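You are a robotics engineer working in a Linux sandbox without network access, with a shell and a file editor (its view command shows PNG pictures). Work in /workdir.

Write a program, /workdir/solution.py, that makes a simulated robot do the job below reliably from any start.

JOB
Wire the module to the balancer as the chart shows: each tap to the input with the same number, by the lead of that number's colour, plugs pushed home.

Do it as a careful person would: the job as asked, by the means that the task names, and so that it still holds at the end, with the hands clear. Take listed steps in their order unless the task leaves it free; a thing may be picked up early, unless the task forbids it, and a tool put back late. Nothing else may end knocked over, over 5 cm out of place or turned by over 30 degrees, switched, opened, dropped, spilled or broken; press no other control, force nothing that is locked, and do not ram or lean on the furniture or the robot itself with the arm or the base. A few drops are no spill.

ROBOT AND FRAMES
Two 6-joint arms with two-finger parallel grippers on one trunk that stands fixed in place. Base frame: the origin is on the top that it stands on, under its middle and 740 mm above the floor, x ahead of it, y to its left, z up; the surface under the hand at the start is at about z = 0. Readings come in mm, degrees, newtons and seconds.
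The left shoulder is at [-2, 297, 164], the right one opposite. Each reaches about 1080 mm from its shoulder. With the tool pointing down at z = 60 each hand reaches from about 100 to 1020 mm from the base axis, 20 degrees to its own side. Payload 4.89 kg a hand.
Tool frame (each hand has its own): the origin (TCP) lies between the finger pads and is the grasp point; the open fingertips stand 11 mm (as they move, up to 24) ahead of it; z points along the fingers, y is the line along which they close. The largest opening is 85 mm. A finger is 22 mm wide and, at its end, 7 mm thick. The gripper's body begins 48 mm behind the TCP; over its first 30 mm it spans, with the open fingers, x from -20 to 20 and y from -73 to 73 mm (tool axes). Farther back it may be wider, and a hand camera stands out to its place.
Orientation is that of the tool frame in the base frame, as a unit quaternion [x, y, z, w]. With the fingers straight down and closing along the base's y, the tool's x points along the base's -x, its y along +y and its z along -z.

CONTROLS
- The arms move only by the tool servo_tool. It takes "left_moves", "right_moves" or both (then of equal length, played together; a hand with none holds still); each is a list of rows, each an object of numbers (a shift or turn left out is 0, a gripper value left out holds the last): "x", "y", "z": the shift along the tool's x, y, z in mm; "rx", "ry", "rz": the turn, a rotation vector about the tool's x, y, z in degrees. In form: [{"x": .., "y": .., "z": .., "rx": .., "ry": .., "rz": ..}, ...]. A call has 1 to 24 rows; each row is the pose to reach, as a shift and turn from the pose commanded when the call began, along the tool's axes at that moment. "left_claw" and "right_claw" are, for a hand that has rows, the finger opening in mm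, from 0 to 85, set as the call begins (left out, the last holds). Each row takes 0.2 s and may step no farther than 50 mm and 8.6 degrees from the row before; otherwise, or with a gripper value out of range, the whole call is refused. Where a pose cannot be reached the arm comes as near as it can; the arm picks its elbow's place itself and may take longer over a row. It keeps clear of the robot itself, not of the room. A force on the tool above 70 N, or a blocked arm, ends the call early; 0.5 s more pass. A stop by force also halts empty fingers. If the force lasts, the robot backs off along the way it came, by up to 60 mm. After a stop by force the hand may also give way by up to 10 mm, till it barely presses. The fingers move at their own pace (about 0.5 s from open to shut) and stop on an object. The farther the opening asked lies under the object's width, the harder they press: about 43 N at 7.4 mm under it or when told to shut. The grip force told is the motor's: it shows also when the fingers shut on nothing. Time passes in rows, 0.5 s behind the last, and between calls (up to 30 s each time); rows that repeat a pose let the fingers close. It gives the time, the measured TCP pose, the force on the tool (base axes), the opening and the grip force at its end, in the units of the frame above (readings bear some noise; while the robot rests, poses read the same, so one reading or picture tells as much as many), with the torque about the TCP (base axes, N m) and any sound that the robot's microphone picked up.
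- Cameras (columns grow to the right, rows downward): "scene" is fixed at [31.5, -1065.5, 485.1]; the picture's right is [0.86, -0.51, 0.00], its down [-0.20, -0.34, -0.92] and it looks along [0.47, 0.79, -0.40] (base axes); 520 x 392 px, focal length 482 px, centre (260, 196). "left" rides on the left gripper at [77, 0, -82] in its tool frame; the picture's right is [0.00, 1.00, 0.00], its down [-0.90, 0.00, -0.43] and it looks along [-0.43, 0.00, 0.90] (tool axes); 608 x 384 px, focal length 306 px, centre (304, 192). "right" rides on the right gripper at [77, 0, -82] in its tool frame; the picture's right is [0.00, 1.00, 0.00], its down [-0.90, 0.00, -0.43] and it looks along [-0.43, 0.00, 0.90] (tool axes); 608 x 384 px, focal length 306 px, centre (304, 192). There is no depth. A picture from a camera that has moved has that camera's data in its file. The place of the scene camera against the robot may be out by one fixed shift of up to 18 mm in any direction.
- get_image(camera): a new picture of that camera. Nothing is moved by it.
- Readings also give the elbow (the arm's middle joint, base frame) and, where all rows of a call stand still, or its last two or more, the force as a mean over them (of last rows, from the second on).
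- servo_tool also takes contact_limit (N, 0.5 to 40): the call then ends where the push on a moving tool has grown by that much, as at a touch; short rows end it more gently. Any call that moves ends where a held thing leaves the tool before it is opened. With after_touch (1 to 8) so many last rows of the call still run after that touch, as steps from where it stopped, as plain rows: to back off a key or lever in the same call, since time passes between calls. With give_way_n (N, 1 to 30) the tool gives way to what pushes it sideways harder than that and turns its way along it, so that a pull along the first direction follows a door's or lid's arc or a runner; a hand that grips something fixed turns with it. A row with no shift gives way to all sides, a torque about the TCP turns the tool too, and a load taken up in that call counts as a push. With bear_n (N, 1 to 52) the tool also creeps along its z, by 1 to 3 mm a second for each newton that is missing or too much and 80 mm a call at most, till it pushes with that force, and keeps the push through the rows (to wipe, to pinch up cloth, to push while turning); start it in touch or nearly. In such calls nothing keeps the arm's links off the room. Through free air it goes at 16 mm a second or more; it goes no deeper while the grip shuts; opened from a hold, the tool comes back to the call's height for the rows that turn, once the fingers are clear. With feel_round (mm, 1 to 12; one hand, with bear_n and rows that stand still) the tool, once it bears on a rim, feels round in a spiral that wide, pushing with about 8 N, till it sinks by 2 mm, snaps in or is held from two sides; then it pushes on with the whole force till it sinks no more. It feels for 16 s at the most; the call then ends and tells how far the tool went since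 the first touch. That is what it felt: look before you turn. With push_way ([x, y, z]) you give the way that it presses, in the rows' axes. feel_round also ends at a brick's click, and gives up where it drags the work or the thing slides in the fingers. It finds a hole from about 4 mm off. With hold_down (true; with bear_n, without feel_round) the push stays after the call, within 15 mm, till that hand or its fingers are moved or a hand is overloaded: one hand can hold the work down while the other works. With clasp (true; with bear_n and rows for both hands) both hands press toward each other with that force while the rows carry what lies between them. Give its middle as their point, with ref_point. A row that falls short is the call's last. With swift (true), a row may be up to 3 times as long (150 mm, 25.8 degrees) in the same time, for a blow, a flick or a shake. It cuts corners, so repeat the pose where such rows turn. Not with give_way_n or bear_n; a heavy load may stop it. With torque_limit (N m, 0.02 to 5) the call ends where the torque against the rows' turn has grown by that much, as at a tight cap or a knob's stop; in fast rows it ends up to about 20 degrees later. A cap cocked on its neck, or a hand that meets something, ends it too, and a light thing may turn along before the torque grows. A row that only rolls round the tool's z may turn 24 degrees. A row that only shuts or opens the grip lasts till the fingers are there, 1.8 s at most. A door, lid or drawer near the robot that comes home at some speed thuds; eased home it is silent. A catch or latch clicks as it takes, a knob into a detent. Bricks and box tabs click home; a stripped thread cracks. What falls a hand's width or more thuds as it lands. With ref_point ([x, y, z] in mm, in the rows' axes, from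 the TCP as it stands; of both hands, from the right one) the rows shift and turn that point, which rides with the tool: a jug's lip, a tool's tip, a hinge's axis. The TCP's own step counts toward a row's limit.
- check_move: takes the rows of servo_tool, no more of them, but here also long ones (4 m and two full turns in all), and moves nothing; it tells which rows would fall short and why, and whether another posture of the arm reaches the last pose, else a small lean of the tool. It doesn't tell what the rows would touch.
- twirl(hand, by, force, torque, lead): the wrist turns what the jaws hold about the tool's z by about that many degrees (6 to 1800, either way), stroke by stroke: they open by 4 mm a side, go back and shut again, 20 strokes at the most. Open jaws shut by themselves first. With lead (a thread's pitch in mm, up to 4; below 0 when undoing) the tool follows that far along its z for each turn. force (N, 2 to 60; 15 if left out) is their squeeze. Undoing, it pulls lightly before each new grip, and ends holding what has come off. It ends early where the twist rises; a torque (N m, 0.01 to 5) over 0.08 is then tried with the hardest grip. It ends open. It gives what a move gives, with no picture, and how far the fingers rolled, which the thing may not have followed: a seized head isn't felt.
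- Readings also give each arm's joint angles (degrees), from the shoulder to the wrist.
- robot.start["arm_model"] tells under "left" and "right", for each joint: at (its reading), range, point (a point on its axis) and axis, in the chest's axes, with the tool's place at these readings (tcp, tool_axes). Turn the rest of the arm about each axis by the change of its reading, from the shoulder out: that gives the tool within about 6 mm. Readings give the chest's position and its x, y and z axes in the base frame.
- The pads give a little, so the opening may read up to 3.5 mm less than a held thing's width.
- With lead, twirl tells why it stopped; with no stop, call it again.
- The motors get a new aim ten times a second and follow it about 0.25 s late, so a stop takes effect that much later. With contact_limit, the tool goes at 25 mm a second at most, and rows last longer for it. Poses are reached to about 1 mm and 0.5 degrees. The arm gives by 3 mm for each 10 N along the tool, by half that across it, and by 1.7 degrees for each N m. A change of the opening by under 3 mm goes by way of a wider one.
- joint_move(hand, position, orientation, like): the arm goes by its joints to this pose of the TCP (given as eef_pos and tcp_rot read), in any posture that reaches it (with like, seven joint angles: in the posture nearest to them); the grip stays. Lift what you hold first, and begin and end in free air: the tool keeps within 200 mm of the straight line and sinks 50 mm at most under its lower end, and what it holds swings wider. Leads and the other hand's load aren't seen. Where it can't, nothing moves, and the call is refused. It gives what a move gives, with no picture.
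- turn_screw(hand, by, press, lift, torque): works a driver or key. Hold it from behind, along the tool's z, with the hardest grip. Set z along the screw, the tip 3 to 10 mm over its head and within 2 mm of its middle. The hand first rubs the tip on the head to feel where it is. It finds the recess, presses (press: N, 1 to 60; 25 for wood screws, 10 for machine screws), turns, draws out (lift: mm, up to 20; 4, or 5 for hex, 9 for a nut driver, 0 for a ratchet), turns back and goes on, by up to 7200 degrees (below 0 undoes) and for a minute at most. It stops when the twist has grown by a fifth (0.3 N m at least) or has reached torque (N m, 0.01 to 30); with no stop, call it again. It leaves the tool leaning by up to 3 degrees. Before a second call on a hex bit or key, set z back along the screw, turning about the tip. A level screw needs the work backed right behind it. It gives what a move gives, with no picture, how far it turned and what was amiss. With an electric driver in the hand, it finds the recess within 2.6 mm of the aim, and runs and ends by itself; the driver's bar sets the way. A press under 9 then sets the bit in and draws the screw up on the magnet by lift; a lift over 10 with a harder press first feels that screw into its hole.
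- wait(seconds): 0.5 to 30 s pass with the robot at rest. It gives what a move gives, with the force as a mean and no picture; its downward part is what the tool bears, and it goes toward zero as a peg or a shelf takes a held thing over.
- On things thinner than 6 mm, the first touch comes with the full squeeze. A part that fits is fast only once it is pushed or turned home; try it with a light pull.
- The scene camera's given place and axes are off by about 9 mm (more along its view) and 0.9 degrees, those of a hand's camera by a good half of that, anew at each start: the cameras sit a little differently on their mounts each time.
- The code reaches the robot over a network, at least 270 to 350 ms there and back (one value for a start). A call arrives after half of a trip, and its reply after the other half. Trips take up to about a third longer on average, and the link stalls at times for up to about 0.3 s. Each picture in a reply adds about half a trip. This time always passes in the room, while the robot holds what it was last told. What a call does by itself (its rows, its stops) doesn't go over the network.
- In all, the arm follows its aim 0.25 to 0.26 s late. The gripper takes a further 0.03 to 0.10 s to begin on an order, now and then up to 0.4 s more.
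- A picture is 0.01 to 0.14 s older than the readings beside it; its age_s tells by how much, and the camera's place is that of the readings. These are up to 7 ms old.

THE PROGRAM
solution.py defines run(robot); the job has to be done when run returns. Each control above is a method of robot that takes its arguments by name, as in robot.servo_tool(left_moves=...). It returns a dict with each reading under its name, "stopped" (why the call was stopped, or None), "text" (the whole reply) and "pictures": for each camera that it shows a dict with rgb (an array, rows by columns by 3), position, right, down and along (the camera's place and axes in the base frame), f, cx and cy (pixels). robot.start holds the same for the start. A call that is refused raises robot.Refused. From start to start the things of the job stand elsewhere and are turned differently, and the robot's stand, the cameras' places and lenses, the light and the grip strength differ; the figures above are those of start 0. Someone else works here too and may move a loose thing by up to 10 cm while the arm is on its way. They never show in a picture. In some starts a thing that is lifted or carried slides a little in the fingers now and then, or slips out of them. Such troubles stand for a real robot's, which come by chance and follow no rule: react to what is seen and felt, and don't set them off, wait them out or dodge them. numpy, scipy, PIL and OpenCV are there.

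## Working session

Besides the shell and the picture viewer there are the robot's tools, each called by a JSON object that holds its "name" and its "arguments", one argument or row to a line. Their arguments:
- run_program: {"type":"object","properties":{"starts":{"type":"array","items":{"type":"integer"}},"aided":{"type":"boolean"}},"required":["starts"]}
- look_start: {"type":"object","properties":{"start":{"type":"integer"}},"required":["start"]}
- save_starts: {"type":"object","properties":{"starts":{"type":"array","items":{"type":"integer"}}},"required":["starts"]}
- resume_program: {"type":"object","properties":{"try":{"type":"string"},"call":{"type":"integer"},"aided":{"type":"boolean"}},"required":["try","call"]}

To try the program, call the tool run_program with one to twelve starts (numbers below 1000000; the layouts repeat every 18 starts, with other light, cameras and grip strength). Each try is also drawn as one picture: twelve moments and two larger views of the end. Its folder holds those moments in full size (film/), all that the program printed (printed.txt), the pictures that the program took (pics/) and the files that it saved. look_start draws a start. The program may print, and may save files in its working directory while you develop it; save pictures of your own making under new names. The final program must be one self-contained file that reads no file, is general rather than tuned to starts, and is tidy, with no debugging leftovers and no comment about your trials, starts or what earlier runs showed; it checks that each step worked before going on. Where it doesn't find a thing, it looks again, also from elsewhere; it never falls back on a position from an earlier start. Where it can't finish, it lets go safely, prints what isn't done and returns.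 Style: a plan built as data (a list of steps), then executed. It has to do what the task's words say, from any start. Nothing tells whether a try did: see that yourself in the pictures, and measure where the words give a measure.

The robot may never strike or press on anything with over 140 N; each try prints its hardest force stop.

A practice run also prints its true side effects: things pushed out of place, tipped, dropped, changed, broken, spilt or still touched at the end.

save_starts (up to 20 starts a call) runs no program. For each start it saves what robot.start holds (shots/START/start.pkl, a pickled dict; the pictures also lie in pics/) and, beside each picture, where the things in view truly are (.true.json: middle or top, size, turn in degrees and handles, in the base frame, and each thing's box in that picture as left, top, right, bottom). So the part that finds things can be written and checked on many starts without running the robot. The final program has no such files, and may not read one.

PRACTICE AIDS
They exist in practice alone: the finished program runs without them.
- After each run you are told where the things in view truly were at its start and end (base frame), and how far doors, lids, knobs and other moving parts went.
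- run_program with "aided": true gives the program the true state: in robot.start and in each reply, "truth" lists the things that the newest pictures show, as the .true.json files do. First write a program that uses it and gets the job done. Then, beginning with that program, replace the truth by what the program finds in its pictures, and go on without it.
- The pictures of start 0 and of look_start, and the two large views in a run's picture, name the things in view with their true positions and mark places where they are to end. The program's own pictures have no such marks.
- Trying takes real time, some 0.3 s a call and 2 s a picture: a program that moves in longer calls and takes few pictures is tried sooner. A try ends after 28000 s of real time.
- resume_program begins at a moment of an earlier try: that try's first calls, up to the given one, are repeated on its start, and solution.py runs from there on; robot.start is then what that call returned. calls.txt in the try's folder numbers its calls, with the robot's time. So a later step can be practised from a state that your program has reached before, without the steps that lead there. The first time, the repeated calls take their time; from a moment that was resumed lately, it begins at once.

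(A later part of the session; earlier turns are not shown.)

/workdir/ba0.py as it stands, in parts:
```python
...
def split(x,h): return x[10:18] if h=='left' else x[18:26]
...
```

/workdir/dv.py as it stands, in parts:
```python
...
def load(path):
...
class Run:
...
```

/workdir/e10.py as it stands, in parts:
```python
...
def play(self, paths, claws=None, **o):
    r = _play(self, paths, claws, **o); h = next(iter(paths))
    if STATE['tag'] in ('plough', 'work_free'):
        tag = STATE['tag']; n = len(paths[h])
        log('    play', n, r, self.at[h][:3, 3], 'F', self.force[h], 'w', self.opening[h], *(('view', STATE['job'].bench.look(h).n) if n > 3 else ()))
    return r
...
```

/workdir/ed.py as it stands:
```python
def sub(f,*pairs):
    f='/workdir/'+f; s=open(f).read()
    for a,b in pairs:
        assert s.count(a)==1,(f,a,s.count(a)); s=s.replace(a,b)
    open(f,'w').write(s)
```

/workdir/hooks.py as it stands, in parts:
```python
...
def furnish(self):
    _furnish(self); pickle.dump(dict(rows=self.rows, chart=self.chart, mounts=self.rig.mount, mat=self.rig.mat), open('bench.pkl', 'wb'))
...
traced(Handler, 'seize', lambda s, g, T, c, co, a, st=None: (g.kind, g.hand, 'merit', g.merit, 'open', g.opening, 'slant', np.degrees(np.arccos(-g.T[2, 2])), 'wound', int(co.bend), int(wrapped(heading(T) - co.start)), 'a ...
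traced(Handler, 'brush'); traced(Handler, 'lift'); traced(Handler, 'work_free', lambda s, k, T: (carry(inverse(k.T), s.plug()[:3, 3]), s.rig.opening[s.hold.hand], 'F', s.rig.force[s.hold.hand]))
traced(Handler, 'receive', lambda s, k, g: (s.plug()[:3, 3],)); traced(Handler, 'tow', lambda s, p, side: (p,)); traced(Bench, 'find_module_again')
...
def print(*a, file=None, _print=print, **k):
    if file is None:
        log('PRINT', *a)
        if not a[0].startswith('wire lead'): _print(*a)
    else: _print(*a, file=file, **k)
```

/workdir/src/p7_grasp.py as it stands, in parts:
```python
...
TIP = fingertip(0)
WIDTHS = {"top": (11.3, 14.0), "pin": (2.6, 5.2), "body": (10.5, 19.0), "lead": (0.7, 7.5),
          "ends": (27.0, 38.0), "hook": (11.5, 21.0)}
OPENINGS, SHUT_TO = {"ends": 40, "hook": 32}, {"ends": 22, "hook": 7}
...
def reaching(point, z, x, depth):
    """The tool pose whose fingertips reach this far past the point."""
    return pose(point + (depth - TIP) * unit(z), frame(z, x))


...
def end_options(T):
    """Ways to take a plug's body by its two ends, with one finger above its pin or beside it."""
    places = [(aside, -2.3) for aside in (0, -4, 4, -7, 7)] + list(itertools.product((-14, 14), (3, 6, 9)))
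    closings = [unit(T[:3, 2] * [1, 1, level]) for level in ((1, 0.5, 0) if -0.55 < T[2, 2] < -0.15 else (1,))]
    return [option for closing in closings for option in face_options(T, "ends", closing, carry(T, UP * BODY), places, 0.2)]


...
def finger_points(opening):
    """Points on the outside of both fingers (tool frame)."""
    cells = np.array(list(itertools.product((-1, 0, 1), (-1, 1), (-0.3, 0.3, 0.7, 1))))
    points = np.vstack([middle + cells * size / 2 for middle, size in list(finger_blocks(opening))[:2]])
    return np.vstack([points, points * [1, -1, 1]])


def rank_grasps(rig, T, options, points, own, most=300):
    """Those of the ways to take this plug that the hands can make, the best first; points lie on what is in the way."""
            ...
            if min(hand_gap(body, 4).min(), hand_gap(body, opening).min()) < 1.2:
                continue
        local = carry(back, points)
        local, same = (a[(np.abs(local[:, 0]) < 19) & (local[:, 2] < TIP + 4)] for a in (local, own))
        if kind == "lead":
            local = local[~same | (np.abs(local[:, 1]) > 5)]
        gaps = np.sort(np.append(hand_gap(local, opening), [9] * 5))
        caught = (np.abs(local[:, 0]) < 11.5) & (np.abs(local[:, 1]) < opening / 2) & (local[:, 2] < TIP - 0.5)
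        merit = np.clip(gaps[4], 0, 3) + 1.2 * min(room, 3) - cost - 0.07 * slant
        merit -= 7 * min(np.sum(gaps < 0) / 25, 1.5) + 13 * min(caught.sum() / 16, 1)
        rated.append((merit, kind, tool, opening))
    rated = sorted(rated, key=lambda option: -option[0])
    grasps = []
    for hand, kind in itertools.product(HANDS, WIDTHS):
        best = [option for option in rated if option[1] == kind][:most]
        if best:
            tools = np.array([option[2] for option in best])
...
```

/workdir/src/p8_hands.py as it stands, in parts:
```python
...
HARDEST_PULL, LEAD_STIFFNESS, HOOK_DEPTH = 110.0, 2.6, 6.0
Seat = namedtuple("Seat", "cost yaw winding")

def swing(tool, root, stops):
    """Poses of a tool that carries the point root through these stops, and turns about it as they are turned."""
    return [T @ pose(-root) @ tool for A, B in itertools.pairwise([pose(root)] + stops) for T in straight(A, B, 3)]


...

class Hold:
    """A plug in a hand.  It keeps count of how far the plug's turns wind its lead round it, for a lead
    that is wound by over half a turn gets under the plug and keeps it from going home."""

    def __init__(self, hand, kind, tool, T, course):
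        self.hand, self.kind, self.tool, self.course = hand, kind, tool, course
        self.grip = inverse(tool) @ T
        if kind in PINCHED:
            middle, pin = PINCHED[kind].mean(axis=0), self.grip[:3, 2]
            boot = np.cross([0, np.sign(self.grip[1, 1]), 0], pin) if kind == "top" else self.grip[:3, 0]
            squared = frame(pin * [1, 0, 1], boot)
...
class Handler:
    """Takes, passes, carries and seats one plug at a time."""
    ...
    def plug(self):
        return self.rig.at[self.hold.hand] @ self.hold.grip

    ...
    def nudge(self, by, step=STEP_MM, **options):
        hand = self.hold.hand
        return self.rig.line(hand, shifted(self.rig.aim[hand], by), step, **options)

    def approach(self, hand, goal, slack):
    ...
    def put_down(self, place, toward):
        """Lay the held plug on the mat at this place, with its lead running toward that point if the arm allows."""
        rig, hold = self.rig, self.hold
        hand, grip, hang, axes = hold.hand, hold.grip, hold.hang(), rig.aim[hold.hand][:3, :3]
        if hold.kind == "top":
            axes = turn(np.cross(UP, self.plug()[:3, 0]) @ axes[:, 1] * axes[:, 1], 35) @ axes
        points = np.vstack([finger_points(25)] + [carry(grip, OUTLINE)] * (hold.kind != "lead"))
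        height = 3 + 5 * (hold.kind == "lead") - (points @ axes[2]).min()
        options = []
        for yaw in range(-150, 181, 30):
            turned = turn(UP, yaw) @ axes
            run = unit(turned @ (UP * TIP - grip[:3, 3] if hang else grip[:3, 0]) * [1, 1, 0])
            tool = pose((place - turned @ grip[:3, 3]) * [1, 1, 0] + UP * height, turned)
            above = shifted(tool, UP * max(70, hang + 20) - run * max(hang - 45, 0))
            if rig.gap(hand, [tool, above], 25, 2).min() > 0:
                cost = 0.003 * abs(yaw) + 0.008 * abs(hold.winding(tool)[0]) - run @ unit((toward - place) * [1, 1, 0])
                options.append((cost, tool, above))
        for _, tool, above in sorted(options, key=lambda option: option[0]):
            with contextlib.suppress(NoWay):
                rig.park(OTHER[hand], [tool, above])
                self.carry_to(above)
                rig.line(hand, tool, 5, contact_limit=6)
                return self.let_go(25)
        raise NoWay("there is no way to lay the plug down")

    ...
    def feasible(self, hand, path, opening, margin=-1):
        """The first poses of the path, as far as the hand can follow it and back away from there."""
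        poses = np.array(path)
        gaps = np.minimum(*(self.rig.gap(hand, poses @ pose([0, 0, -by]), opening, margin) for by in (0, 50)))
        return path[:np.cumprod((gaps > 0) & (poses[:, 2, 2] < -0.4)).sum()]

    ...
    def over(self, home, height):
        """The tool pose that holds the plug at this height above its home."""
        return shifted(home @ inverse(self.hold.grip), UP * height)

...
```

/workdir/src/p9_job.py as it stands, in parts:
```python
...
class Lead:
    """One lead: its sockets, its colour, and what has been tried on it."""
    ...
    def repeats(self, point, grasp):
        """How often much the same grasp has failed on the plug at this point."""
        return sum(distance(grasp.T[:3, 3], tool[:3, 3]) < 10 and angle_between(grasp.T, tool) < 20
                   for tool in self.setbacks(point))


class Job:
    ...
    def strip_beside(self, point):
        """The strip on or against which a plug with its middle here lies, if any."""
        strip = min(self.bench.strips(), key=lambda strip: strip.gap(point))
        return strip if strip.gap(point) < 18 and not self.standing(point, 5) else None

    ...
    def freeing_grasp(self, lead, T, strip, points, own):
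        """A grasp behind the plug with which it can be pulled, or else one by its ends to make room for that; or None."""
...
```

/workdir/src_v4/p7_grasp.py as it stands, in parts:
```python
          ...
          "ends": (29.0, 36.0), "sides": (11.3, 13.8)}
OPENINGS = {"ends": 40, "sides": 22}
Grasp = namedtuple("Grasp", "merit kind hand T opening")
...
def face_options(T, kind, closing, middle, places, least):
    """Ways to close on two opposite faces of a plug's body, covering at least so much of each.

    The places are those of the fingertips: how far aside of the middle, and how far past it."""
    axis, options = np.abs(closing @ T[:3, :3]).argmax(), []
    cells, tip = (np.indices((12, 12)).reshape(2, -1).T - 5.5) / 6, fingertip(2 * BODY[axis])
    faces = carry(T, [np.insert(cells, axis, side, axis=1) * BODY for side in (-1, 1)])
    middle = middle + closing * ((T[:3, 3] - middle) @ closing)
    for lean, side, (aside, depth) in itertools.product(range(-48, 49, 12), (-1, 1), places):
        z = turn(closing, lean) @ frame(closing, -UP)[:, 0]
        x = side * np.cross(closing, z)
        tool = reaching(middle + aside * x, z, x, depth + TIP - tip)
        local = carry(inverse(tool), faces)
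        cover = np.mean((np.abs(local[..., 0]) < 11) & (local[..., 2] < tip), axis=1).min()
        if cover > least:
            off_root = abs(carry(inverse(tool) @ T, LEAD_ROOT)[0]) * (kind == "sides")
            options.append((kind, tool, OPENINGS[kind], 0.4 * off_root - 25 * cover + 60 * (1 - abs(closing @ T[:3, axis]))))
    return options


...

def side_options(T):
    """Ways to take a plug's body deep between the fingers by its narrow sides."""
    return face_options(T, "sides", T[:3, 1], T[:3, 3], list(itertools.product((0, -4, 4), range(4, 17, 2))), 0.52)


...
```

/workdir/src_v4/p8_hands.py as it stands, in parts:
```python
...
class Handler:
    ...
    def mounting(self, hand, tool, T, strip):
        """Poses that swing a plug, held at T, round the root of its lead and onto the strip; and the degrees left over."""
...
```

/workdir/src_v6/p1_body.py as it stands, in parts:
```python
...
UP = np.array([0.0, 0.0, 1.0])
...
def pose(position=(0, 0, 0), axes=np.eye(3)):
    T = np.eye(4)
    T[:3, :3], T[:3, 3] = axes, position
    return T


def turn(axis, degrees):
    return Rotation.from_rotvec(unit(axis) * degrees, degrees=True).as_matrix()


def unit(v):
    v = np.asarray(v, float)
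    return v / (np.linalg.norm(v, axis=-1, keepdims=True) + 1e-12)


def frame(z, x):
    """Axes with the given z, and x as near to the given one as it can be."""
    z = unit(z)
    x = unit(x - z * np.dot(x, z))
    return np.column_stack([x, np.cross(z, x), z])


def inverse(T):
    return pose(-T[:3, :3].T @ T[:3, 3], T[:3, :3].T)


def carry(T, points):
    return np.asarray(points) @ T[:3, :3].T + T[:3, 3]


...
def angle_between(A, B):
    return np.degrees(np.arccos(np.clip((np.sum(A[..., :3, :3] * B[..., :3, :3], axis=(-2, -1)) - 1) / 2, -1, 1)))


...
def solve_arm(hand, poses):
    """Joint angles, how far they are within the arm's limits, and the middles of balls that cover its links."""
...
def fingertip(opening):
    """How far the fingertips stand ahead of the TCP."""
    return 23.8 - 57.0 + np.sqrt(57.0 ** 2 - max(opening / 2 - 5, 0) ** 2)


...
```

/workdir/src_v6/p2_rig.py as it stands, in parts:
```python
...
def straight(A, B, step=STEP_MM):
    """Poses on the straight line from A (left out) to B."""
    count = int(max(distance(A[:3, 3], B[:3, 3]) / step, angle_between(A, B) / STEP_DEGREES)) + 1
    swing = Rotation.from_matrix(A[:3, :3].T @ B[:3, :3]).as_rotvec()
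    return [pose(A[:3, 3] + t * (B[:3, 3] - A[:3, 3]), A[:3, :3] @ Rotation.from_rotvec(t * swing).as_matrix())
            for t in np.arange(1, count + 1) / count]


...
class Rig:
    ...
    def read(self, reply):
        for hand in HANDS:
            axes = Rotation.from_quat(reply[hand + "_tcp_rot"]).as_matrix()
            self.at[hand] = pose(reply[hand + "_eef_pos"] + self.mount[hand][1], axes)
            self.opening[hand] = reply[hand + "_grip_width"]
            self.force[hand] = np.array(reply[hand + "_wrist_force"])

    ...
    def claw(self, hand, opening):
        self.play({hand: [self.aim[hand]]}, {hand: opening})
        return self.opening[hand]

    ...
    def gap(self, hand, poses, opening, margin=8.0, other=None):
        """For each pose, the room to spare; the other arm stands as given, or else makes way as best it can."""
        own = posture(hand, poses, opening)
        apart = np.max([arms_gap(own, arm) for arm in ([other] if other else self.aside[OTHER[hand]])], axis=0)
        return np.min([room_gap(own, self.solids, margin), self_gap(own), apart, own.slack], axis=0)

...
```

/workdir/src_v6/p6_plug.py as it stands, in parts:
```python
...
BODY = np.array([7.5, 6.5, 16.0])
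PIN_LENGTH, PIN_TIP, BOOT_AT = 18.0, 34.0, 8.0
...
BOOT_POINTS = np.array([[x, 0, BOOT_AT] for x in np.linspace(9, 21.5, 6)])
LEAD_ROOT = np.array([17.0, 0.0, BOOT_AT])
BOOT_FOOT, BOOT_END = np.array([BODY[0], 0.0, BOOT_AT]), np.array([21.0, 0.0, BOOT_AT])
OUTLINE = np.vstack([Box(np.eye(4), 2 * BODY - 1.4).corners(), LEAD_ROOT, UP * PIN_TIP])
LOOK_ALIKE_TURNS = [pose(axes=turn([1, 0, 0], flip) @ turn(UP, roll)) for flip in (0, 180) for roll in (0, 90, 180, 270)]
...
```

```bash
cd /workdir && for s in 1 5 8; do echo "== $s"; grep -v "module\|label" runs/026_start$s/log.txt | cut -c1-190 | sed -n 1,34p; done
```

```text
== 1
49#33 study [ 393. -326.   17.]
57#39   fit green [16, 17, 18] [ 395.  -323.8   15.2] q 0.91 lead 0.08 pin z -0.42 boot z 0.23 root -3.9
57#39 free
57#39 seize ends right merit -6.45 open 40 slant 12.0 wound 42 -162 anchor None
71#45    . r [ 386.  -322.3   32.9] F [-0.8, -0.2, -3.3] w 33.8 stopped in row 4 (right hand): LIMIT
72#46   comes up False w 33.8
72#46 set_on left over 16.36
76#49   mounted [-24.2   5.1  22.9] F [-8.6 -1.8 -3.1] w 33.8 view 20
86#55 study [ 405.7 -323.9   34.9]
95#62   fit green [23, 24, 25] [ 393.6 -326.6   17.5] q 0.87 lead 0.06 pin z -0.49 boot z 0.15 root -2.45
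95#62 free
95#62 seize ends left merit -7.42 open 40 slant 49.94 wound -121 -1 anchor None
119#72    . l [ 377.7 -320.    34.7] F [0.4, 0.8, -2.7] w 32.3 stopped in row 4 (left hand): LIMIT
120#73   comes up False w 32.3
120#73 set_on left over 0.0
124#76   mounted [-18.4   2.2  23.9] F [-0.9  2.7 -1.9] w 32.3 view 27
128#77    . l [ 423.2 -321.4   54.1] F [0.1, -0.3, -0.2] w 40.6 heard: thud
140#84 study [ 411.5 -326.8   35.9]
151#90   fit green [30, 31, 32] [ 393.8 -327.8   18.5] q 0.89 lead 0.04 pin z -0.51 boot z 0.15 root -2.2
151#90 free
151#90 seize ends left merit -7.72 open 40 slant 50.11 wound -86 -31 anchor None
164#93    . l [ 347.5 -311.3   60.5] F [0.1, 0.8, 0.4] w 40.6 stopped in row 1 (left hand): LIMIT
167#95   TROUBLE in seize : the fingers met something on the way in
167#95   TROUBLE in free : the fingers met something on the way in
167#95 PRINT wire lead: the fingers met something on the way in
176#100 study [ 393.8 -327.8   18.5]
186#106   fit green [35, 36, 37] [ 393.7 -327.9   18.4] q 0.91 lead 0.05 pin z -0.52 boot z 0.17 root -2.06
186#106 free
186#106 seize ends right merit -4.25 open 40 slant 29.09 wound -82 -34 anchor None
202#113    . r [ 381.5 -321.5   41. ] F [0.9, 3.0, -2.2] w 32.7 stopped in row 6 (right hand): LIMIT
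203#114   comes up False w 32.3
203#114 set_on left over 15.88
207#117   mounted [-22.    2.3  24.8] F [ 3.6  9.  -0.8] w 32.3 view 39
219#123 study [ 407.9 -326.7   36.8]
== 5
53#35 study [ 177. -262.   12.]
68#42   fit white [17, 18, 19] [ 177.6 -263.2   10.5] q 0.66 lead 0.03 pin z 0.11 boot z 0.31 root -3.04
68#42 free
68#42 seize ends left merit -4.49 open 40 slant 6.6 wound -18 -13 anchor [ 430. -251.   40.]
80#47    . l [ 171.6 -259.3   38.5] F [0.8, 0.7, -4.2] w 32.1 stopped in row 5 (left hand): LIMIT
81#48   comes up False w 32.1
81#48 set_on left over 30.11
84#51   mounted [-27.2 -33.9  18.2] F [ 2.5  0.7 -4.5] w 32.1 view 21
87#52    . l [ 202.1 -264.5   48.2] F [-0.2, 0.8, 0.9] w 39.9 heard: thud
97#58 study [ 182.8 -264.    30.2]
120#68   fit white [24, 25, 26] [ 177.5 -261.5   12. ] q 0.68 lead 0.03 pin z 0.34 boot z 0.11 root -2.77
120#68 free
120#68 seize ends right merit -18.3 open 40 slant 22.93 wound -22 -2 anchor [ 430. -251.   40.]
139#76    . r [ 168.2 -250.9   37.5] F [1.2, 1.8, -6.1] w 32.4 stopped in row 5 (right hand): LIMIT
140#77   comes up False w 32.4
140#77 set_on left over 7.57
144#80   mounted [-22.8 -32.5  22.5] F [  3.6  -4.3 -10.4] w 32.2 view 28
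147#81    . r [ 206.2 -259.5   51.1] F [0.5, -1.4, 0.4] w 39.9 heard: thud
157#87 study [ 187.2 -262.6   34.5]
178#96   fit white [31, 32, 33] [ 177.4 -261.6   12.8] q 0.78 lead 0.04 pin z 0.38 boot z 0.1 root -2.72
178#96 free
178#96 seize ends right merit -6.87 open 40 slant 25.15 wound -22 -2 anchor [ 430. -251.   40.]
195#102    . r [ 168.1 -250.4   36.9] F [0.7, 0.8, -4.2] w 32.1 stopped in row 5 (right hand): LIMIT
196#103   comes up False w 32.1
196#103 set_on left over 7.51
201#106   mounted [-22.7 -32.9  21.3] F [ 2.  -5.7 -4.7] w 32.1 view 35
211#112 study [ 187.4 -262.9   33.3]
233#121   fit white [38, 39, 40] [ 177.5 -261.5   12.2] q 0.8 lead 0.03 pin z 0.38 boot z 0.21 root -2.58
233#121 free
233#121 connect
233#121   TROUBLE in connect : its plug cannot be taken where it lies
233#121   TROUBLE in free : its plug cannot be taken where it lies
233#121 PRINT wire lead: its plug cannot be taken where it lies
250#126 study [ 430. -251.   40.]
== 8
48#33 study [515. 317.  20.]
56#39   fit black [16, 17, 18] [516.4 317.7  16.2] q 0.71 lead 0.02 pin z 0.05 boot z -0.05 root -2.02
60#41   fit black [16, 17, 18, 19] [516.6 317.7  16.5] q 0.74 lead 0.03 pin z 0.05 boot z -0.07 root -1.82
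60#41 free
60#41 seize ends left merit 9.0 open 40 slant 36.09 wound -6 -9 anchor [259.5 300.2  40. ]
74#47    . l [529.  317.4  46.1] F [-0.1, 0.6, -2.0] w 32.5 stopped in row 6 (left hand): LIMIT
76#48   comes up False w 32.5
76#48 set_on left over 0.0
80#51   mounted [23.  39.9 23.9] F [-0.6  5.4  2.1] w 32.1 view 21
90#57 study [502.5 319.1  35.9]
99#64   fit black [24, 25, 26] [515.9 319.9  22.2] q 0.82 lead 0.04 pin z -0.06 boot z -0.28 root -1.43
99#64 free
99#64 seize ends right merit 10.35 open 40 slant 3.41 wound -3 -22 anchor [259.5 300.2  40. ]
117#72    . r [520.4 319.4  49.7] F [0.5, 1.1, -3.9] w 32.3 stopped in row 5 (right hand): LIMIT
118#73   comes up False w 32.3
118#73 set_on left over 7.7
122#76   mounted [24.9 40.  23.8] F [ 0.6  2.8 -0.5] w 32.3 view 28
125#78    . r [476.7 320.3  63. ] F [0.5, -0.4, 0.5] w 40.0 right hand out of reach, approached as far as the arm can: row 1 (row 1: the arm would meet the other arm; short by 6.0 mm and 0.0
134#83 study [504.3 319.1  35.8]
141#89   fit black [31, 32, 33] [515.8 319.8  22.3] q 0.79 lead 0.03 pin z -0.06 boot z -0.29 root -1.54
141#89 free
141#89 seize ends right merit 10.34 open 40 slant 3.52 wound -3 -22 anchor [259.5 300.2  40. ]
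163#98    . r [519.3 317.7  48.1] F [0.5, -0.6, -3.1] w 32.4 stopped in row 4 (right hand): LIMIT
164#99   comes up False w 32.4
164#99 set_on left over 7.58
168#102   mounted [24.7 41.  22.7] F [2.  0.6 0. ] w 32.4 view 35
171#103    . r [486.9 320.6  52.7] F [-0.8, -0.4, 0.1] w 40.6 heard: thud
172#104    . r [474.  320.6  63.4] F [0.3, 0.6, 0.6] w 40.6 right hand out of reach, approached as far as the arm can: row 2 (row 2: the arm would meet the other arm; short by 20.0 mm and 0.
182#110 study [504.2 320.2  34.7]
192#116   fit black [38, 39, 40] [515.8 320.   22.3] q 0.81 lead 0.03 pin z -0.06 boot z -0.28 root -1.51
192#116 free
192#116 seize ends left merit 9.63 open 40 slant 24.27 wound -2 -22 anchor [259.5 300.2  40. ]
208#123    . l [517.6 316.9  56.3] F [-2.4, 0.8, -4.1] w 32.7 stopped in row 8 (left hand): LIMIT
210#124   comes up False w 31.8
```

```bash
cd /workdir && sed -n 110,287p src/p1_body.py; grep -n "def outward" -A12 src/p7_grasp.py; grep -n "SHUT_TO" src/*.py
```

```text
    def __init__(self, T, size, paints=()):
        self.T, self.half, self.paints = T, np.asarray(size, float) / 2, paints

    def gap(self, points):
        """Signed distance of the points from the box."""
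        return box_gap(np.abs((points - self.T[:3, 3]) @ self.T[:3, :3]) - self.half)

    def corners(self):
        return carry(self.T, np.array(list(itertools.product((-1, 1), repeat=3))) * self.half)

    def hit(self, eye, rays, swell=0.0):
        """How many ray lengths from the eye each ray meets the box (infinite if never), and on which face."""
        start, rays = (eye - self.T[:3, 3]) @ self.T[:3, :3], rays @ self.T[:3, :3] + 1e-9
        middle, spread = -start / rays, (self.half + swell) / np.abs(rays)
        enter, leave = (middle - spread).max(axis=-1), (middle + spread).min(axis=-1)
        return np.where((enter < leave) & (enter > 0), enter, np.inf), (middle - spread).argmax(axis=-1)


def box_gap(beyond):
    """Signed distance from a box, given how far a point is beyond its faces along each axis."""
    return np.linalg.norm(np.maximum(beyond, 0), axis=-1) + np.minimum(beyond.max(axis=-1), 0)


# ---------------------------------------------------------------- the robot's body

SHOULDER = np.array([60.0, -420.0, 164.0])
UPPER_ARM, FOREARM, WRIST_ASIDE, WRIST_OUT, TOOL_LENGTH = 425.0, 392.0, 134.0, 100.0, 242.0
JOINT_LOW = np.array([-165, -90, 12, -60, 14, -172])
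JOINT_HIGH = np.array([165, 105, 158, 265, 166, 172])
LINK_RADII = np.array([80, 68, 64, 50, 48, 48, 48, 50, 62, 62, 44, 42, 42, 42, 44, 44, 44, 44, 44, 42, 42])
FOOT_BALLS = 2
JOINT_SWEEP = np.array([10.0, 10.0, 7.0, 5.0, 4.5, 2.0])


def solve_arm(hand, poses):
    """Joint angles, how far they are within the arm's limits, and the middles of balls that cover its links."""
    poses = np.asarray(poses).reshape(-1, 4, 4)
    mirror = np.array([1.0, -SIDE[hand], 1.0])
    x, z, p = (poses[:, :3, k] * mirror for k in (0, 2, 3))
    wrist = p - TOOL_LENGTH * z - SHOULDER
    radius = np.hypot(wrist[:, 0], wrist[:, 1])
    q1 = np.arctan2(wrist[:, 1], wrist[:, 0]) - np.arcsin(np.minimum(WRIST_ASIDE / radius, 1))
    out = np.column_stack([np.cos(q1), np.sin(q1), 0 * q1])
    aside = np.cross(UP, out)
    n = unit(np.cross(z, aside))
    end = wrist - WRIST_OUT * n - WRIST_ASIDE * aside
    far, high = dots(end, out), end[:, 2]
    bend = (far ** 2 + high ** 2 - UPPER_ARM ** 2 - FOREARM ** 2) / (2 * UPPER_ARM * FOREARM)
    q3 = np.arccos(np.clip(bend, -1, 1))
    q2 = np.arctan2(far, high) - np.arctan2(FOREARM * np.sin(q3), UPPER_ARM + FOREARM * np.cos(q3))
    q4 = q2 + q3 + np.arctan2(n[:, 2], dots(n, out))
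    q5 = np.arccos(np.clip(dots(z, aside), -1, 1))
    q6 = np.arctan2(dots(np.cross(-n, x), z), dots(-n, x))
    q = np.degrees(np.column_stack([q1, q2, q3, q4, q5, q6]))
    slack = np.minimum(radius - WRIST_ASIDE - 25, 10 * np.minimum(q - JOINT_LOW, JOINT_HIGH - q).min(axis=1))
    elbow = UPPER_ARM * (np.sin(q2)[:, None] * out + np.cos(q2)[:, None] * UP)
    balls = [0 * out - 110 * UP, 0 * out]
    balls += [138 * aside + t * elbow for t in np.linspace(0, 1, 7)]
    balls += [elbow + t * (end - elbow) for t in np.linspace(0, 1, 6)]
    balls += [end - 20 * aside, end + 70 * aside, wrist - 115 * n, wrist - 15 * z, wrist + 40 * z, wrist + 85 * z]
    return q, slack, (np.stack(balls, axis=1) + SHOULDER) * mirror


def place_tool(hand, joints):
    """The poses of the tool at these joint angles."""
    q1, q2, q3, q4, q5, q6 = np.radians(joints).T[..., None]
    out = np.hstack([np.cos(q1), np.sin(q1), 0 * q1])
    aside = np.cross(UP, out)
    n = np.cos(q4 - q2 - q3) * out + np.sin(q4 - q2 - q3) * UP
    z = np.cos(q5) * aside + np.sin(q5) * np.cross(aside, n)
    x = -np.cos(q6) * n - np.sin(q6) * np.cross(z, n)
    end = sum(length * (np.sin(q) * out + np.cos(q) * UP) for length, q in ((UPPER_ARM, q2), (FOREARM, q2 + q3)))
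    p = SHOULDER + end + WRIST_OUT * n + WRIST_ASIDE * aside + TOOL_LENGTH * z
    x, z, p = (v * [1, -SIDE[hand], 1] for v in (x, z, p))
    poses = np.tile(np.eye(4), (len(p), 1, 1))
    poses[:, :3] = np.stack([x, np.cross(z, x), z, p], axis=2)
    return poses


def wrist_yaw(hand, poses):
    """How far the joints turn the tool about the vertical, whole turns included."""
    joints = solve_arm(hand, poses)[0]
    return SIDE[hand] * (joints[:, 5] - joints[:, 0])


def fingertip(opening):
    """How far the fingertips stand ahead of the TCP."""
    return 23.8 - 57.0 + np.sqrt(57.0 ** 2 - max(opening / 2 - 5, 0) ** 2)


@functools.cache
def hand_balls(opening):
    """Balls that cover the hand, as rows of x, y, z, radius in the tool frame; the fingers come first."""
    h, tip = opening / 2, fingertip(opening)
    balls = []
    for s in (-1, 1):
        balls += [(x, s * (h + 3.2), tip - z, 3.2) for x in (-8, 0, 8) for z in (3.2, 12, 24)]
        balls += [(x, s * (h + 9), tip - z, 4.2) for x in (-4, 4) for z in (10, 22, 34)]
    for s in (-1, 1):
        balls += [(x, s * (h + y), tip - z, 10) for x in (-5, 5) for y, z in ((8, 46), (23, 51))]
        balls += [(0, s * (h / 2 + 38), -50, 15), (0, s * (h / 4 + 52), -72, 15), (0, s * (h / 2 + 10), -52, 20)]
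    balls += [(0, -22, -82, 24), (0, 22, -82, 24), (0, 0, -128, 42), (-42, 0, -94, 20), (-42, 0, -114, 20),
              (81, 0, -101, 23), (53, 0, -116, 10)]
    return np.array(balls, float)


FINGER_BALLS = 30
COARSE_BALLS = np.r_[0:FINGER_BALLS:4, FINGER_BALLS:len(hand_balls(0))]


def finger_blocks(opening):
    """Middles and sizes of the blocks that make up the finger on the tool's +y side."""
    h, tip = opening / 2, fingertip(opening)
    spans = np.array([[[-11, h, tip - 38], [11, h + 6.5, tip]], [[-8, h, tip - 42], [8, h + 13, tip - 6]],
                      [[-15, h, tip - 62], [15, h + 33, tip - 42]], [[-20, -20, -150], [20, 70, tip - 62]]])
    return zip(spans.mean(axis=1), spans[:, 1] - spans[:, 0])


def hand_gap(points, opening):
    """Distance of points (tool frame) from the fingers and their linkage."""
    folded = np.concatenate([np.abs(points[..., :2]), points[..., 2:]], axis=-1)
    return np.min([box_gap(np.abs(folded - middle) - size / 2) for middle, size in finger_blocks(opening)], axis=0)


Posture = namedtuple("Posture", "joints slack links hand radii")


def posture(hand, poses, opening):
    poses = np.asarray(poses).reshape(-1, 4, 4)
    joints, slack, links = solve_arm(hand, poses)
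    balls = hand_balls(round(opening))
    placed = balls[:, :3] @ poses[:, :3, :3].transpose(0, 2, 1) + poses[:, None, :3, 3]
    return Posture(joints, slack, links, placed, balls[:, 3])


def ball_gap(a, radii_a, b, radii_b):
    """For each pose, the least distance between two sets of balls."""
    squares = dots(a, a)[:, :, None] + dots(b, b)[:, None, :] - 2 * a @ b.transpose(0, 2, 1)
    return (np.sqrt(np.maximum(squares, 0)) - radii_a[:, None] - radii_b).min(axis=(1, 2))


MAST = np.array([[10, 0, 35, 70], [-50, 0, 90, 60]] + [[-80 - 22 * k, 0, 160 + 70 * k, 45] for k in range(10)], float)


def self_gap(a):
    """How far the hand and wrist are from their own arm and from the mast, beyond what they must keep."""
    ends = np.concatenate([a.hand[:, 3::6], a.hand[:, -7:], a.links[:, -6:]], axis=1)
    radii = np.concatenate([a.radii[3::6], a.radii[-7:], LINK_RADII[-6:]])
    own = ball_gap(ends, radii, a.links[:, :7], LINK_RADII[:7]) - 22
    forearm = ball_gap(a.hand[:, -7:], a.radii[-7:], a.links[:, 9:14], LINK_RADII[9:14]) - 12
    body = np.concatenate([ends, a.links[:, FOOT_BALLS:-6]], axis=1)
    mast = ball_gap(body, np.concatenate([radii, LINK_RADII[FOOT_BALLS:-6]]), MAST[None, :, :3], MAST[:, 3]) - 15
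    return np.minimum(np.minimum(own, forearm), mast)


def hands_gap(a, b):
    """How far two hands are from each other, beyond what they must keep; fingers may meet."""
    n = FINGER_BALLS
    return np.minimum(ball_gap(a.hand[:, n:], a.radii[n:], b.hand, b.radii),
                      ball_gap(a.hand[:, :n], a.radii[:n], b.hand[:, n:], b.radii[n:])) - 6


def arms_gap(a, b):
    """How far two arms are from each other, beyond what they must keep."""
    return np.min([hands_gap(a, b), ball_gap(a.links, LINK_RADII, b.links, LINK_RADII) - 30,
                   ball_gap(a.links, LINK_RADII, b.hand[:, COARSE_BALLS], b.radii[COARSE_BALLS]) - 25,
                   ball_gap(a.hand[:, COARSE_BALLS], a.radii[COARSE_BALLS], b.links, LINK_RADII) - 25], axis=0)


def room_gap(a, solids, margin):
    """How far an arm is from the bench and the solids, beyond the margin (links keep more)."""
    middles = np.concatenate([a.hand, a.links[:, FOOT_BALLS + 1:]], axis=1)
    radii = np.concatenate([a.radii, LINK_RADII[FOOT_BALLS + 1:] + 15])
    radii = radii + np.reshape(margin, (-1, 1)) * (np.arange(len(radii)) < len(a.radii))
    gap = (middles[..., 2] - radii).min(axis=1)
    for solid in solids:
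        gap = np.minimum(gap, (solid.gap(middles) - radii).min(axis=1))
    return gap
149:def outward(strip, T):
150-    """The level direction from the strip to a plug at its side, and the middle of that side."""
151-    place = carry(inverse(strip.T), T[:3, 3])[:2]
152-    axis = np.argmax(np.abs(place) - strip.half[:2])
153-    out = strip.T[:3, axis] * np.sign(place[axis])
154-    return out, strip.T[:3, 3] + strip.half[axis] * out
155-
156-
157-def ploughing(T, strip, axes, stops):
158-    """Poses of a hand, at first with these axes, whose finger runs along the strip into which the boot of the plug at T points.
159-
160-    Each stop tells how far the finger is past the boot, how far it is turned like a plough, and the height of its tip."""
161-    (out, wall), opening, poses = outward(strip, T), OPENINGS["hook"], []
src/p7_grasp.py:8:OPENINGS, SHUT_TO = {"ends": 40, "hook": 32}, {"ends": 22, "hook": 7}
src/p8_hands.py:103:        return low < self.rig.claw(hand, SHUT_TO.get(kind, 0)) < high
```

```bash
cd /workdir && diff src_v4/p8_hands.py src/p8_hands.py | grep -n "" | sed -n 1,75p | cut -c1-170; diff src_v4/p9_job.py src/p9_job.py | cut -c1-170
```

```text
1:8c8,11
2:< STROKES, STROKE_LENGTH, HARDEST_PULL = ((14, 4), (22, 4), (14, 7), (26, 7), (20, 10)), 68.0, 115.0
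3:---
4:> STROKES = ((86, 4), (86, 4), (0, 4), (-86, 4), (-86, 7), (86, 7), (45, 7))
5:> SWING_PLACES = ((48, 8, 26), (48, 10, 26), (48, 12, 26), (48, 15, 26), (48, 18, 26), (48, 16, 12), (45, 21, 0))
6:> PULL_PLACES = ((14, 66, -4), (18, 66, 0), (24, 66, 4), (32, 66, 10), (42, 66, 20))
7:> HARDEST_PULL, LEAD_STIFFNESS, HOOK_DEPTH = 110.0, 2.6, 6.0
8:16a20,29
9:> def pulling(pinch, side, way, lean, slope, stretch, tilt):
10:>     """The pose of a hand that, hooked behind a plug, pulls it this far from the pinch in its lead: this way and upward."""
11:>     opening, across = 2 * BODY[0], np.cross(way, UP)
12:>     closing = turn(across, tilt) @ -way
13:>     z = frame(closing, -UP)[:, 0]
14:>     axes = frame(z, side * np.cross(closing, z)) @ turn([0, 1, 0], lean)
15:>     root = pinch + stretch * turn(across, slope) @ way
16:>     return pose(root - axes @ [0, side * BOOT_END[0], fingertip(opening) - HOOK_DEPTH], axes)
17:> 
18:> 
19:28a42,45
20:>         if kind == "hook":
21:>             boot = np.array([0, np.sign(self.grip[1, 0]), 0])
22:>             squared = frame(self.grip[:3, 2] * [1, 0, 0], boot)
23:>             self.grip = pose(UP * (fingertip(2 * BODY[0]) - HOOK_DEPTH) - squared[:, 2] * BOOT_AT, squared)
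24:86c103
25:<         return low < self.rig.claw(hand, 0) < high
26:---
27:>         return low < self.rig.claw(hand, SHUT_TO.get(kind, 0)) < high
28:114c131
29:<     def seize(self, grasp, T, colour, course, anchor):
30:---
31:>     def seize(self, grasp, T, colour, course, anchor, strip=None):
32:119c136
33:<         if not self.approach(hand, grasp.T, {"pin": 3.5, "sides": 3.0}.get(grasp.kind, 6)):
34:---
35:>         if not self.approach(hand, grasp.T, {"pin": 3.5, "ends": 3.5, "hook": 2.5}.get(grasp.kind, 6)):
36:121a139,140
37:>         if grasp.kind == "hook":
38:>             self.plough(hand, T, strip)
39:204c223
40:<     def feasible(self, hand, path, opening):
41:---
42:>     def feasible(self, hand, path, opening, margin=-1):
43:207c226
44:<         gaps = np.minimum(*(self.rig.gap(hand, poses @ pose([0, 0, -by]), opening, -1) for by in (0, 50)))
45:---
46:>         gaps = np.minimum(*(self.rig.gap(hand, poses @ pose([0, 0, -by]), opening, margin) for by in (0, 50)))
47:210,239c229,279
48:<     def mounting(self, hand, tool, T, strip):
49:<         """Poses that swing a plug, held at T, round the root of its lead and onto the strip; and the degrees left over."""
50:<         root, boot = carry(T, LEAD_ROOT), T[:3, 0]
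51:<         goal = carry(strip.T, np.clip(carry(inverse(strip.T), root), [-16, -80, 7.5], [16, 80, 99]))
52:<         angle, axis = max(np.degrees(np.arccos(-boot[2])) - 15, 0), np.cross(boot, -UP)
53:<         path = swing(tool, root, [pose(goal, turn(axis, part * angle)) for part in (0.35, 1)])
54:<         path = [tool] + self.feasible(hand, path, OPENINGS["ends"])
55:<         return path, angle - angle_between(tool, path[-1])
56:< 
57:<     def squaring(self, hand, tool, T, strip):
58:<         """Poses that swing a hand which holds a plug at T till its fingers close along the strip, or None."""
59:<         root, closing, along = carry(T, LEAD_ROOT), tool[:3, 1], strip.T[:3, 1]
60:<         goal, level = np.maximum(root + UP, [-np.inf, -np.inf, 20]), turn(np.cross(UP, closing), np.degrees(np.arcsin(closing[2])))
61:<         off = wrapped(2 * (bearing(along) - bearing(closing))) / 2
62:<         for spare, half_turn in itertools.product((0, 25), (0, 180)):
63:<             by = off - np.sign(off) * half_turn
64:<             path = swing(tool, root, [pose(goal, level), pose(goal, turn(UP, by - np.clip(by, -spare, spare)) @ level)])
65:<             ends = [shifted(path[-1], way * 30 * along + UP * 8) for way in (-1, 1)]
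66:<             if abs(by) < 130 and len(self.feasible(hand, path + ends, 14)) == len(path) + 2:
67:<                 return path
68:<         return None
69:< 
70:<     def slacken(self, lowest):
71:<         """Give way to the lead's pull, but not to below this height."""
72:<         for _ in range(4):
73:<             force, height = self.rig.force[self.hold.hand], self.rig.aim[self.hold.hand][2, 3]
74:<             step = np.maximum(force / 2.2, [-np.inf, -np.inf, lowest - height])
75:<             if np.linalg.norm(step) < 2.2:
229,235d228
<     def ways_along(self, lead, strip, point):
<         """The directions along the strip in which no plug stands near this point."""
<         standing = [spot for other in self.leads if self.open_sockets(other)
<                     for spot in self.bench.standing_spots(self.views, other.colour) if distance(spot, point) > 20]
<         outward = strip.T[:3, 1] * np.sign(carry(inverse(strip.T), point)[1]) * (-1) ** lead.tugs
<         return [way for way in (outward, -outward) if all(distance(spot, point + 55 * way) > 62 for spot in standing)]
< 
237,244c230,236
<         """A grasp that is firm enough to pull the plug along the strip, or else one to set it on the strip, or None."""
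<         handler, rated = self.handler, []
<         for grasp in rank_grasps(self.rig, T, side_options(T), points, own)[:60]:
<             if handler.squaring(grasp.hand, grasp.T, T, strip):
<                 rated.append((grasp.merit + 12, grasp))
<         for grasp in rank_grasps(self.rig, T, end_options(T), points, own, 500)[:150]:
<             rated.append((grasp.merit - 0.25 * handler.mounting(grasp.hand, grasp.T, T, strip)[1], grasp))
<         return max(rated, key=lambda option: option[0] - 5 * lead.repeats(T[:3, 3], option[1]), default=(0, None))[1]
---
>         """A grasp behind the plug with which it can be pulled, or else one by its ends to make room for that; or None."""
>         best = (-np.inf, None)
>         for grasp in rank_grasps(self.rig, T, hook_options(T, strip), points, own)[:36]:
>             merit = 0.3 * grasp.merit - 4 * lead.repeats(T[:3, 3], grasp)
>             if merit + 17 > best[0]:
>                 best = max(best, (merit + self.handler.hook_merit(grasp, T, strip), grasp), key=lambda option: option[0])
>         return best[1]
255,261c247,248
<             handler.seize(grasp, T, lead.colour, lead_course(T, points[own], find.mate), find.anchor)
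<             if not handler.comes_up(7):
<                 if grasp.kind == "ends":
<                     lead.failures.append((point, grasp.T))
<                     lead.hints = [handler.set_on(strip)]
<                     return
<                 ways = self.ways_along(lead, strip, point)
---
>             handler.seize(grasp, T, lead.colour, lead_course(T, points[own], find.mate), find.anchor, strip)
>             if grasp.kind == "hook":
263c250,254
<                 handler.work_free(strip, ways)
---
>                 handler.work_free(strip, T)
>             elif not handler.comes_up(7):
>                 lead.failures.append((point, grasp.T))
>                 lead.hints = [handler.open_gap(strip)]
>                 return
```

```bash
cd /workdir && cp -r src src_v7 && cp src_v4/p7_grasp.py src_v4/p8_hands.py src_v4/p9_job.py src/ && python3 - <<'E'
from ed import sub
sub('src/p6_plug.py',("LEAD_ROOT = np.array([17.0, 0.0, BOOT_AT])\nBOOT_FOOT, BOOT_END = np.array([BODY[0], 0.0, BOOT_AT]), np.array([21.0, 0.0, BOOT_AT])",
"LEAD_ROOT, BOOT_END = np.array([17.0, 0.0, BOOT_AT]), np.array([20.0, 0.0, BOOT_AT])"))
sub('src/p7_grasp.py',('OPENINGS = {"ends": 40, "sides": 22}','OPENINGS, SHUT_TO = {"ends": 40, "sides": 22}, {"ends": 22, "sides": 4}'),
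("abs(carry(inverse(tool) @ T, LEAD_ROOT)[0])","abs(carry(inverse(tool) @ T, BOOT_END)[0])"))
sub('src/p8_hands.py',("self.rig.claw(hand, 0) < high","self.rig.claw(hand, SHUT_TO.get(kind, 0)) < high"),
('''

class Hold:''','''

def mountings(T, strip):
    """Ways to swing a plug whose lead is pinched in the strip up onto it, and round till its narrow sides face along it.

    Gives their costs and the plug's poses, the cheapest first."""
    root, boot, ways = carry(T, BOOT_END), T[:3, 0], []
    place = carry(inverse(strip.T), root)
    out, goal = strip.T[:3, 0] * np.sign(place[0]), carry(strip.T, np.clip(place, [-14, -80, 6.5], [14, 80, 99]))
    for rise, sense, spare in itertools.product((75, 55, 40), (1, -1), (0, 18, 34, 55, 90)):
        raised = turn(np.cross(out, UP), rise)
        axis, angle = np.cross(boot, raised @ -out), np.degrees(np.arccos(np.clip(boot @ raised @ -out, -1, 1)))
        pin = T[:3, :3].T @ turn(axis, -angle) @ raised @ UP * -sense
        twist = np.degrees(np.arctan2(-pin[1], pin[2]))
        left = np.clip(twist, -spare, spare)
        poses = np.array(swing(T, root, [pose(goal, turn(axis, part * angle) @ turn(boot, share * (twist - left)))
                                         for part, share in ((0.4, 0), (0.8, 0.3), (1, 1))]))
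        outline = np.delete(OUTLINE, -2, axis=0) @ poses[3:, :3, :3].transpose(0, 2, 1) + poses[3:, None, :3, 3]
        if min(strip.gap(outline).min(initial=9), outline[..., 2].min(initial=9)) > -1.5:
            ways.append((0.2 * abs(left) + 0.05 * (75 - rise) + 4 * (sense < 0) + 0.02 * abs(twist - left), poses))
    return sorted(ways, key=lambda way: way[0])


class Hold:'''),
('''    def mounting(self, hand, tool, T, strip):
        """Poses that swing a plug, held at T, round the root of its lead and onto the strip; and the degrees left over."""
        root, boot = carry(T, LEAD_ROOT), T[:3, 0]
        goal = carry(strip.T, np.clip(carry(inverse(strip.T), root), [-16, -80, 7.5], [16, 80, 99]))
        angle, axis = max(np.degrees(np.arccos(-boot[2])) - 15, 0), np.cross(boot, -UP)
        path = swing(tool, root, [pose(goal, turn(axis, part * angle)) for part in (0.35, 1)])
        path = [tool] + self.feasible(hand, path, OPENINGS["ends"])
        return path, angle - angle_between(tool, path[-1])
''','''    def mounting(self, hand, grip, ways):
        """Of these ways to swing a plug, the first that the hand can follow with this grip: its cost and the hand's poses."""
        ends = np.array([poses[-1] for _, poses in ways]).reshape(-1, 4, 4) @ inverse(grip)
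        for k in np.flatnonzero((solve_arm(hand, ends)[1] > 0) & (ends[:, 2, 2] < -0.4)):
            path = list(ways[k][1] @ inverse(grip))
            if self.feasible(hand, path[-1:], OPENINGS["ends"]) and len(self.feasible(hand, path, OPENINGS["ends"])) == len(path):
                return ways[k][0], path
        return 40.0, []
'''),
("root, closing, along = carry(T, LEAD_ROOT), tool[:3, 1]","root, closing, along = carry(T, BOOT_END), tool[:3, 1]"),
("np.maximum(root + UP, [-np.inf, -np.inf, 20])","np.maximum(root + UP, [-np.inf, -np.inf, 18.5])"),
('''        hand = self.hold.hand
        self.rig.play({hand: self.mounting(hand, self.rig.aim[hand], self.plug(), strip)[0]}, contact_limit=20)
''','''        rig, hold = self.rig, self.hold
        path = self.mounting(hold.hand, hold.grip, mountings(rig.aim[hold.hand] @ hold.grip, strip))[1]
        rig.play({hold.hand: [rig.aim[hold.hand]] + path}, contact_limit=25)
'''))
sub('src/p9_job.py',('''        for grasp in rank_grasps(self.rig, T, end_options(T), points, own, 500)[:150]:
            rated.append((grasp.merit - 0.25 * handler.mounting(grasp.hand, grasp.T, T, strip)[1], grasp))
        return max(rated, key=lambda option: option[0] - 5 * lead.repeats(T[:3, 3], option[1]), default=(0, None))[1]
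''','''        best, ways = max(rated, key=lambda option: option[0], default=(-np.inf, None)), mountings(T, strip)
        for grasp in rank_grasps(self.rig, T, end_options(T), points, own, 500)[:150]:
            merit = grasp.merit - 5 * lead.repeats(T[:3, 3], grasp)
            if merit > best[0]:
                merit -= handler.mounting(grasp.hand, inverse(grasp.T) @ T, ways)[0]
                best = max(best, (merit, grasp), key=lambda option: option[0])
        return best[1]
'''),("rated.append((grasp.merit + 12, grasp))","rated.append((grasp.merit + 12 - 5 * lead.repeats(T[:3, 3], grasp), grasp))"))
sub('hooks.py',("lambda s, k, T: (carry(inverse(k.T), s.plug()[:3, 3]), s.rig.opening","lambda s, k, w: (carry(inverse(k.T), s.plug()[:3, 3]), len(w), s.rig.opening"))
E
cat > t37.py <<'E'
from dv import *
import time,sys
S=pickle.load(open('snags.pkl','rb'))
def desc(T,strip):
    p=carry(inverse(strip.T),carry(T,BOOT_END)); out=strip.T[:3,0]*np.sign(p[0])
    return 'roll %.0f pin(out %.2f up %.2f) y.along %.2f'%(-np.degrees(np.arcsin(T[2,0])),T[:3,2]@out,T[2,2],abs(T[:3,1]@strip.T[:3,1]))
for name,colour,T,points,own,rows,ns in S:
    if name.startswith('024') or int(name.split('start')[1])>18: continue
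    r=Run(name); r.b.rows=rows; r.b.furnish(); rig=r.rig; t=time.time()
    job=Job.__new__(Job); job.rig,job.bench=rig,r.b; H=job.handler=Handler(rig,r.b)
    strip=job.strip_beside(T[:3,3]); T=min((T @ roll for roll in LOOK_ALIKE_TURNS[:4]), key=lambda T: max(strip.gap(carry(T, LEAD_ROOT)), 5))
    print(name[1:],colour,end=' ')
    g=job.freeing_grasp(Lead(0,colour),T,strip,points,own); print('%.1fs'%(time.time()-t),end=' ')
    if g is None: print(None); continue
    sl=lambda A:round(np.degrees(np.arccos(-A[2,2])))
    print(g.kind,g.hand,'slant',sl(g.T),'merit',round(g.merit),end=' ')
    if g.kind=='ends':
        W=mountings(T,strip); c,p=H.mounting(g.hand,inverse(g.T)@T,W)
        print(len(W),'cost',round(c,1),*((len(p),'slant',sl(p[-1]),desc(p[-1]@inverse(g.T)@T,strip)) if p else ()))
    else: print()
E
cat lib.py; python3 build.py >/dev/null; python3 t37.py
```

```text
import glob as _g
for _p in sorted(_g.glob('/workdir/src/p*.py')): exec(compile(open(_p).read(),_p,'exec'))
17_start1 green 1.7s ends right slant 18 merit -7 30 cost 14.7 8 slant 47 roll 40 pin(out 0.28 up -0.33) y.along 0.43
17_start2 yellow 0.4s ends right slant 25 merit 10 30 cost 40.0
17_start3 white 0.8s ends right slant 25 merit -3 30 cost 13.5 13 slant 66 roll 40 pin(out -0.53 up 0.64) y.along 0.83
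17_start3 yellow 0.4s ends right slant 17 merit -3 30 cost 13.7 12 slant 64 roll 40 pin(out 0.37 up -0.44) y.along 0.57
17_start5 white 1.2s ends left slant 13 merit -9 30 cost 16.7 12 slant 63 roll 55 pin(out -0.47 up 0.33) y.along 0.57
17_start9 blue 0.8s ends right slant 48 merit -7 30 cost 1.6 19 slant 61 roll 75 pin(out 0.97 up -0.26) y.along 1.00
15_start8 black 5.0s ends left slant 49 merit 8 30 cost 1.6 16 slant 40 roll 75 pin(out 0.97 up -0.26) y.along 1.00
15_start12 green 0.6s ends right slant 24 merit -3 30 cost 40.0
```

```bash
cd /workdir && python3 - <<'E'
from ed import sub
s=open('src/p8_hands.py').read()
a=s.index('def mountings'); b=s.index('class Hold:')
s=s[:a]+'''def mountings(T, strip):
    """Ways to swing a plug whose lead is pinched in the strip up onto it, and round till its narrow sides face along it.

    The plug may roll between the fingers.  Gives costs and paths, as if it did not; the cheapest first."""
    root, boot, ways = carry(T, BOOT_END), T[:3, 0], []
    place = carry(inverse(strip.T), root)
    out, goal = strip.T[:3, 0] * np.sign(place[0]), carry(strip.T, np.clip(place, [-14, -80, 6], [14, 80, 99]))
    raised = turn(np.cross(out, UP), 80)
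    axis, angle = np.cross(boot, raised @ -out), np.degrees(np.arccos(np.clip(boot @ raised @ -out, -1, 1)))
    for sense, spare, rolled in itertools.product((1, -1), (0, 18, 34, 90), (0, 0.25, 0.5, 0.75, 1, 1.25)):
        pin = T[:3, :3].T @ turn(axis, -angle) @ raised @ UP * -sense
        twist, roll = np.degrees(np.arctan2(-pin[1], pin[2])), -rolled * angle * (unit(axis) @ T[:3, 2])
        twist, left = twist - np.clip(twist, -spare, spare), min(abs(twist), spare)
        stops = [pose(goal, turn(axis, part * angle) @ turn(boot, share * twist)) @ pose(-root) @ T @ pose(axes=turn(UP, part * roll))
                 for part, share in [(k / 7 * (1 + 0.12 * rolled), 0) for k in range(1, 8)] + [(1, k / 4) for k in range(1, 5)]]
        path = [T for A, B in itertools.pairwise([T] + stops) for T in straight(A, B, 3)]
        ways.append((0.25 * left + 5 * (sense < 0) + 0.02 * abs(twist) + ROLL_COST * abs(roll), np.array(path)))
    return sorted(ways, key=lambda way: way[0])


'''+s[b:]
s=s.replace("Seat = namedtuple","ROLL_COST = 0.03\nSeat = namedtuple")
open('src/p8_hands.py','w').write(s)
sub('src/p7_grasp.py',('''def side_options(T):''','''def length_options(T):
    """Ways to take a plug between its back and the tip of its pin."""
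    closing, middle, options = T[:3, 2], carry(T, UP * (PIN_TIP - BODY[2]) / 2), []
    for lean, side, aside, depth in itertools.product(range(-48, 49, 12), (-1, 1), (0, -3, 3), (4, 6, 8)):
        z = turn(closing, lean) @ frame(closing, -UP)[:, 0]
        x = side * np.cross(closing, z)
        tool = reaching(middle + aside * x, z, x, depth + TIP - fingertip(50))
        if carry(tool, finger_points(50))[:, 2].min() > 0.6:
            options.append(("ends", tool, OPENINGS["ends"], 0.7 * abs(aside) - depth))
    return options


def side_options(T):'''),
("        merit = np.clip(gaps[4]","        caught &= (kind != \"ends\") | (np.abs(local[:, 1]) > WIDTHS[kind][0] / 2 - 2)\n        merit = np.clip(gaps[4]"))
E
cat > whole.py <<'E'

import os
if os.environ.get('WHOLE') or 'start' in os.getcwd() and int(re.search(r'start_?(\d+)', os.getcwd())[1]) >= 18:
    end_options = length_options; WIDTHS['ends'] = (45, 52); OPENINGS['ends'] = 59; SHUT_TO['ends'] = 43
else: ROLL_COST = 0.08
E
echo "exec(open('/workdir/whole.py').read())" >> lib.py
python3 t37.py; WHOLE=1 python3 t37.py
```

```text
17_start1 green 7.1s ends right slant 18 merit -7 48 cost 6.5 24 slant 30 roll 25 pin(out 0.98 up -0.17) y.along 0.43
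17_start2 yellow 1.1s ends right slant 25 merit 10 48 cost 8.1 30 slant 60 roll 15 pin(out 0.98 up -0.17) y.along 0.26
17_start3 white 5.8s ends right slant 13 merit -3 48 cost 6.1 26 slant 52 roll 37 pin(out 0.98 up -0.17) y.along 0.61
17_start3 yellow 1.1s ends left slant 17 merit 8 48 cost 7.2 26 slant 39 roll 23 pin(out 0.98 up -0.17) y.along 0.40
17_start5 white 2.3s ends left slant 13 merit 1 48 cost 10.5 27 slant 46 roll 43 pin(out -0.98 up 0.17) y.along 0.69
17_start9 blue 1.3s ends right slant 5 merit 2 48 cost 7.5 27 slant 36 roll 17 pin(out 0.98 up -0.17) y.along 0.29
15_start8 black 16.4s ends left slant 49 merit 8 48 cost 1.6 26 slant 39 roll 80 pin(out 0.98 up -0.17) y.along 1.00
15_start12 green 2.1s ends right slant 24 merit -3 48 cost 11.5 30 slant 14 roll -27 pin(out 0.98 up -0.17) y.along 0.46
17_start1 green 0.4s None
17_start2 yellow 0.4s None
17_start3 white 0.4s None
17_start3 yellow 0.4s None
17_start5 white 0.3s None
17_start9 blue 0.5s None
15_start8 black 0.4s None
15_start12 green 2.4s ends right slant 48 merit 5 48 cost 9.3 26 slant 58 roll -4 pin(out -0.98 up 0.17) y.along 0.07
```

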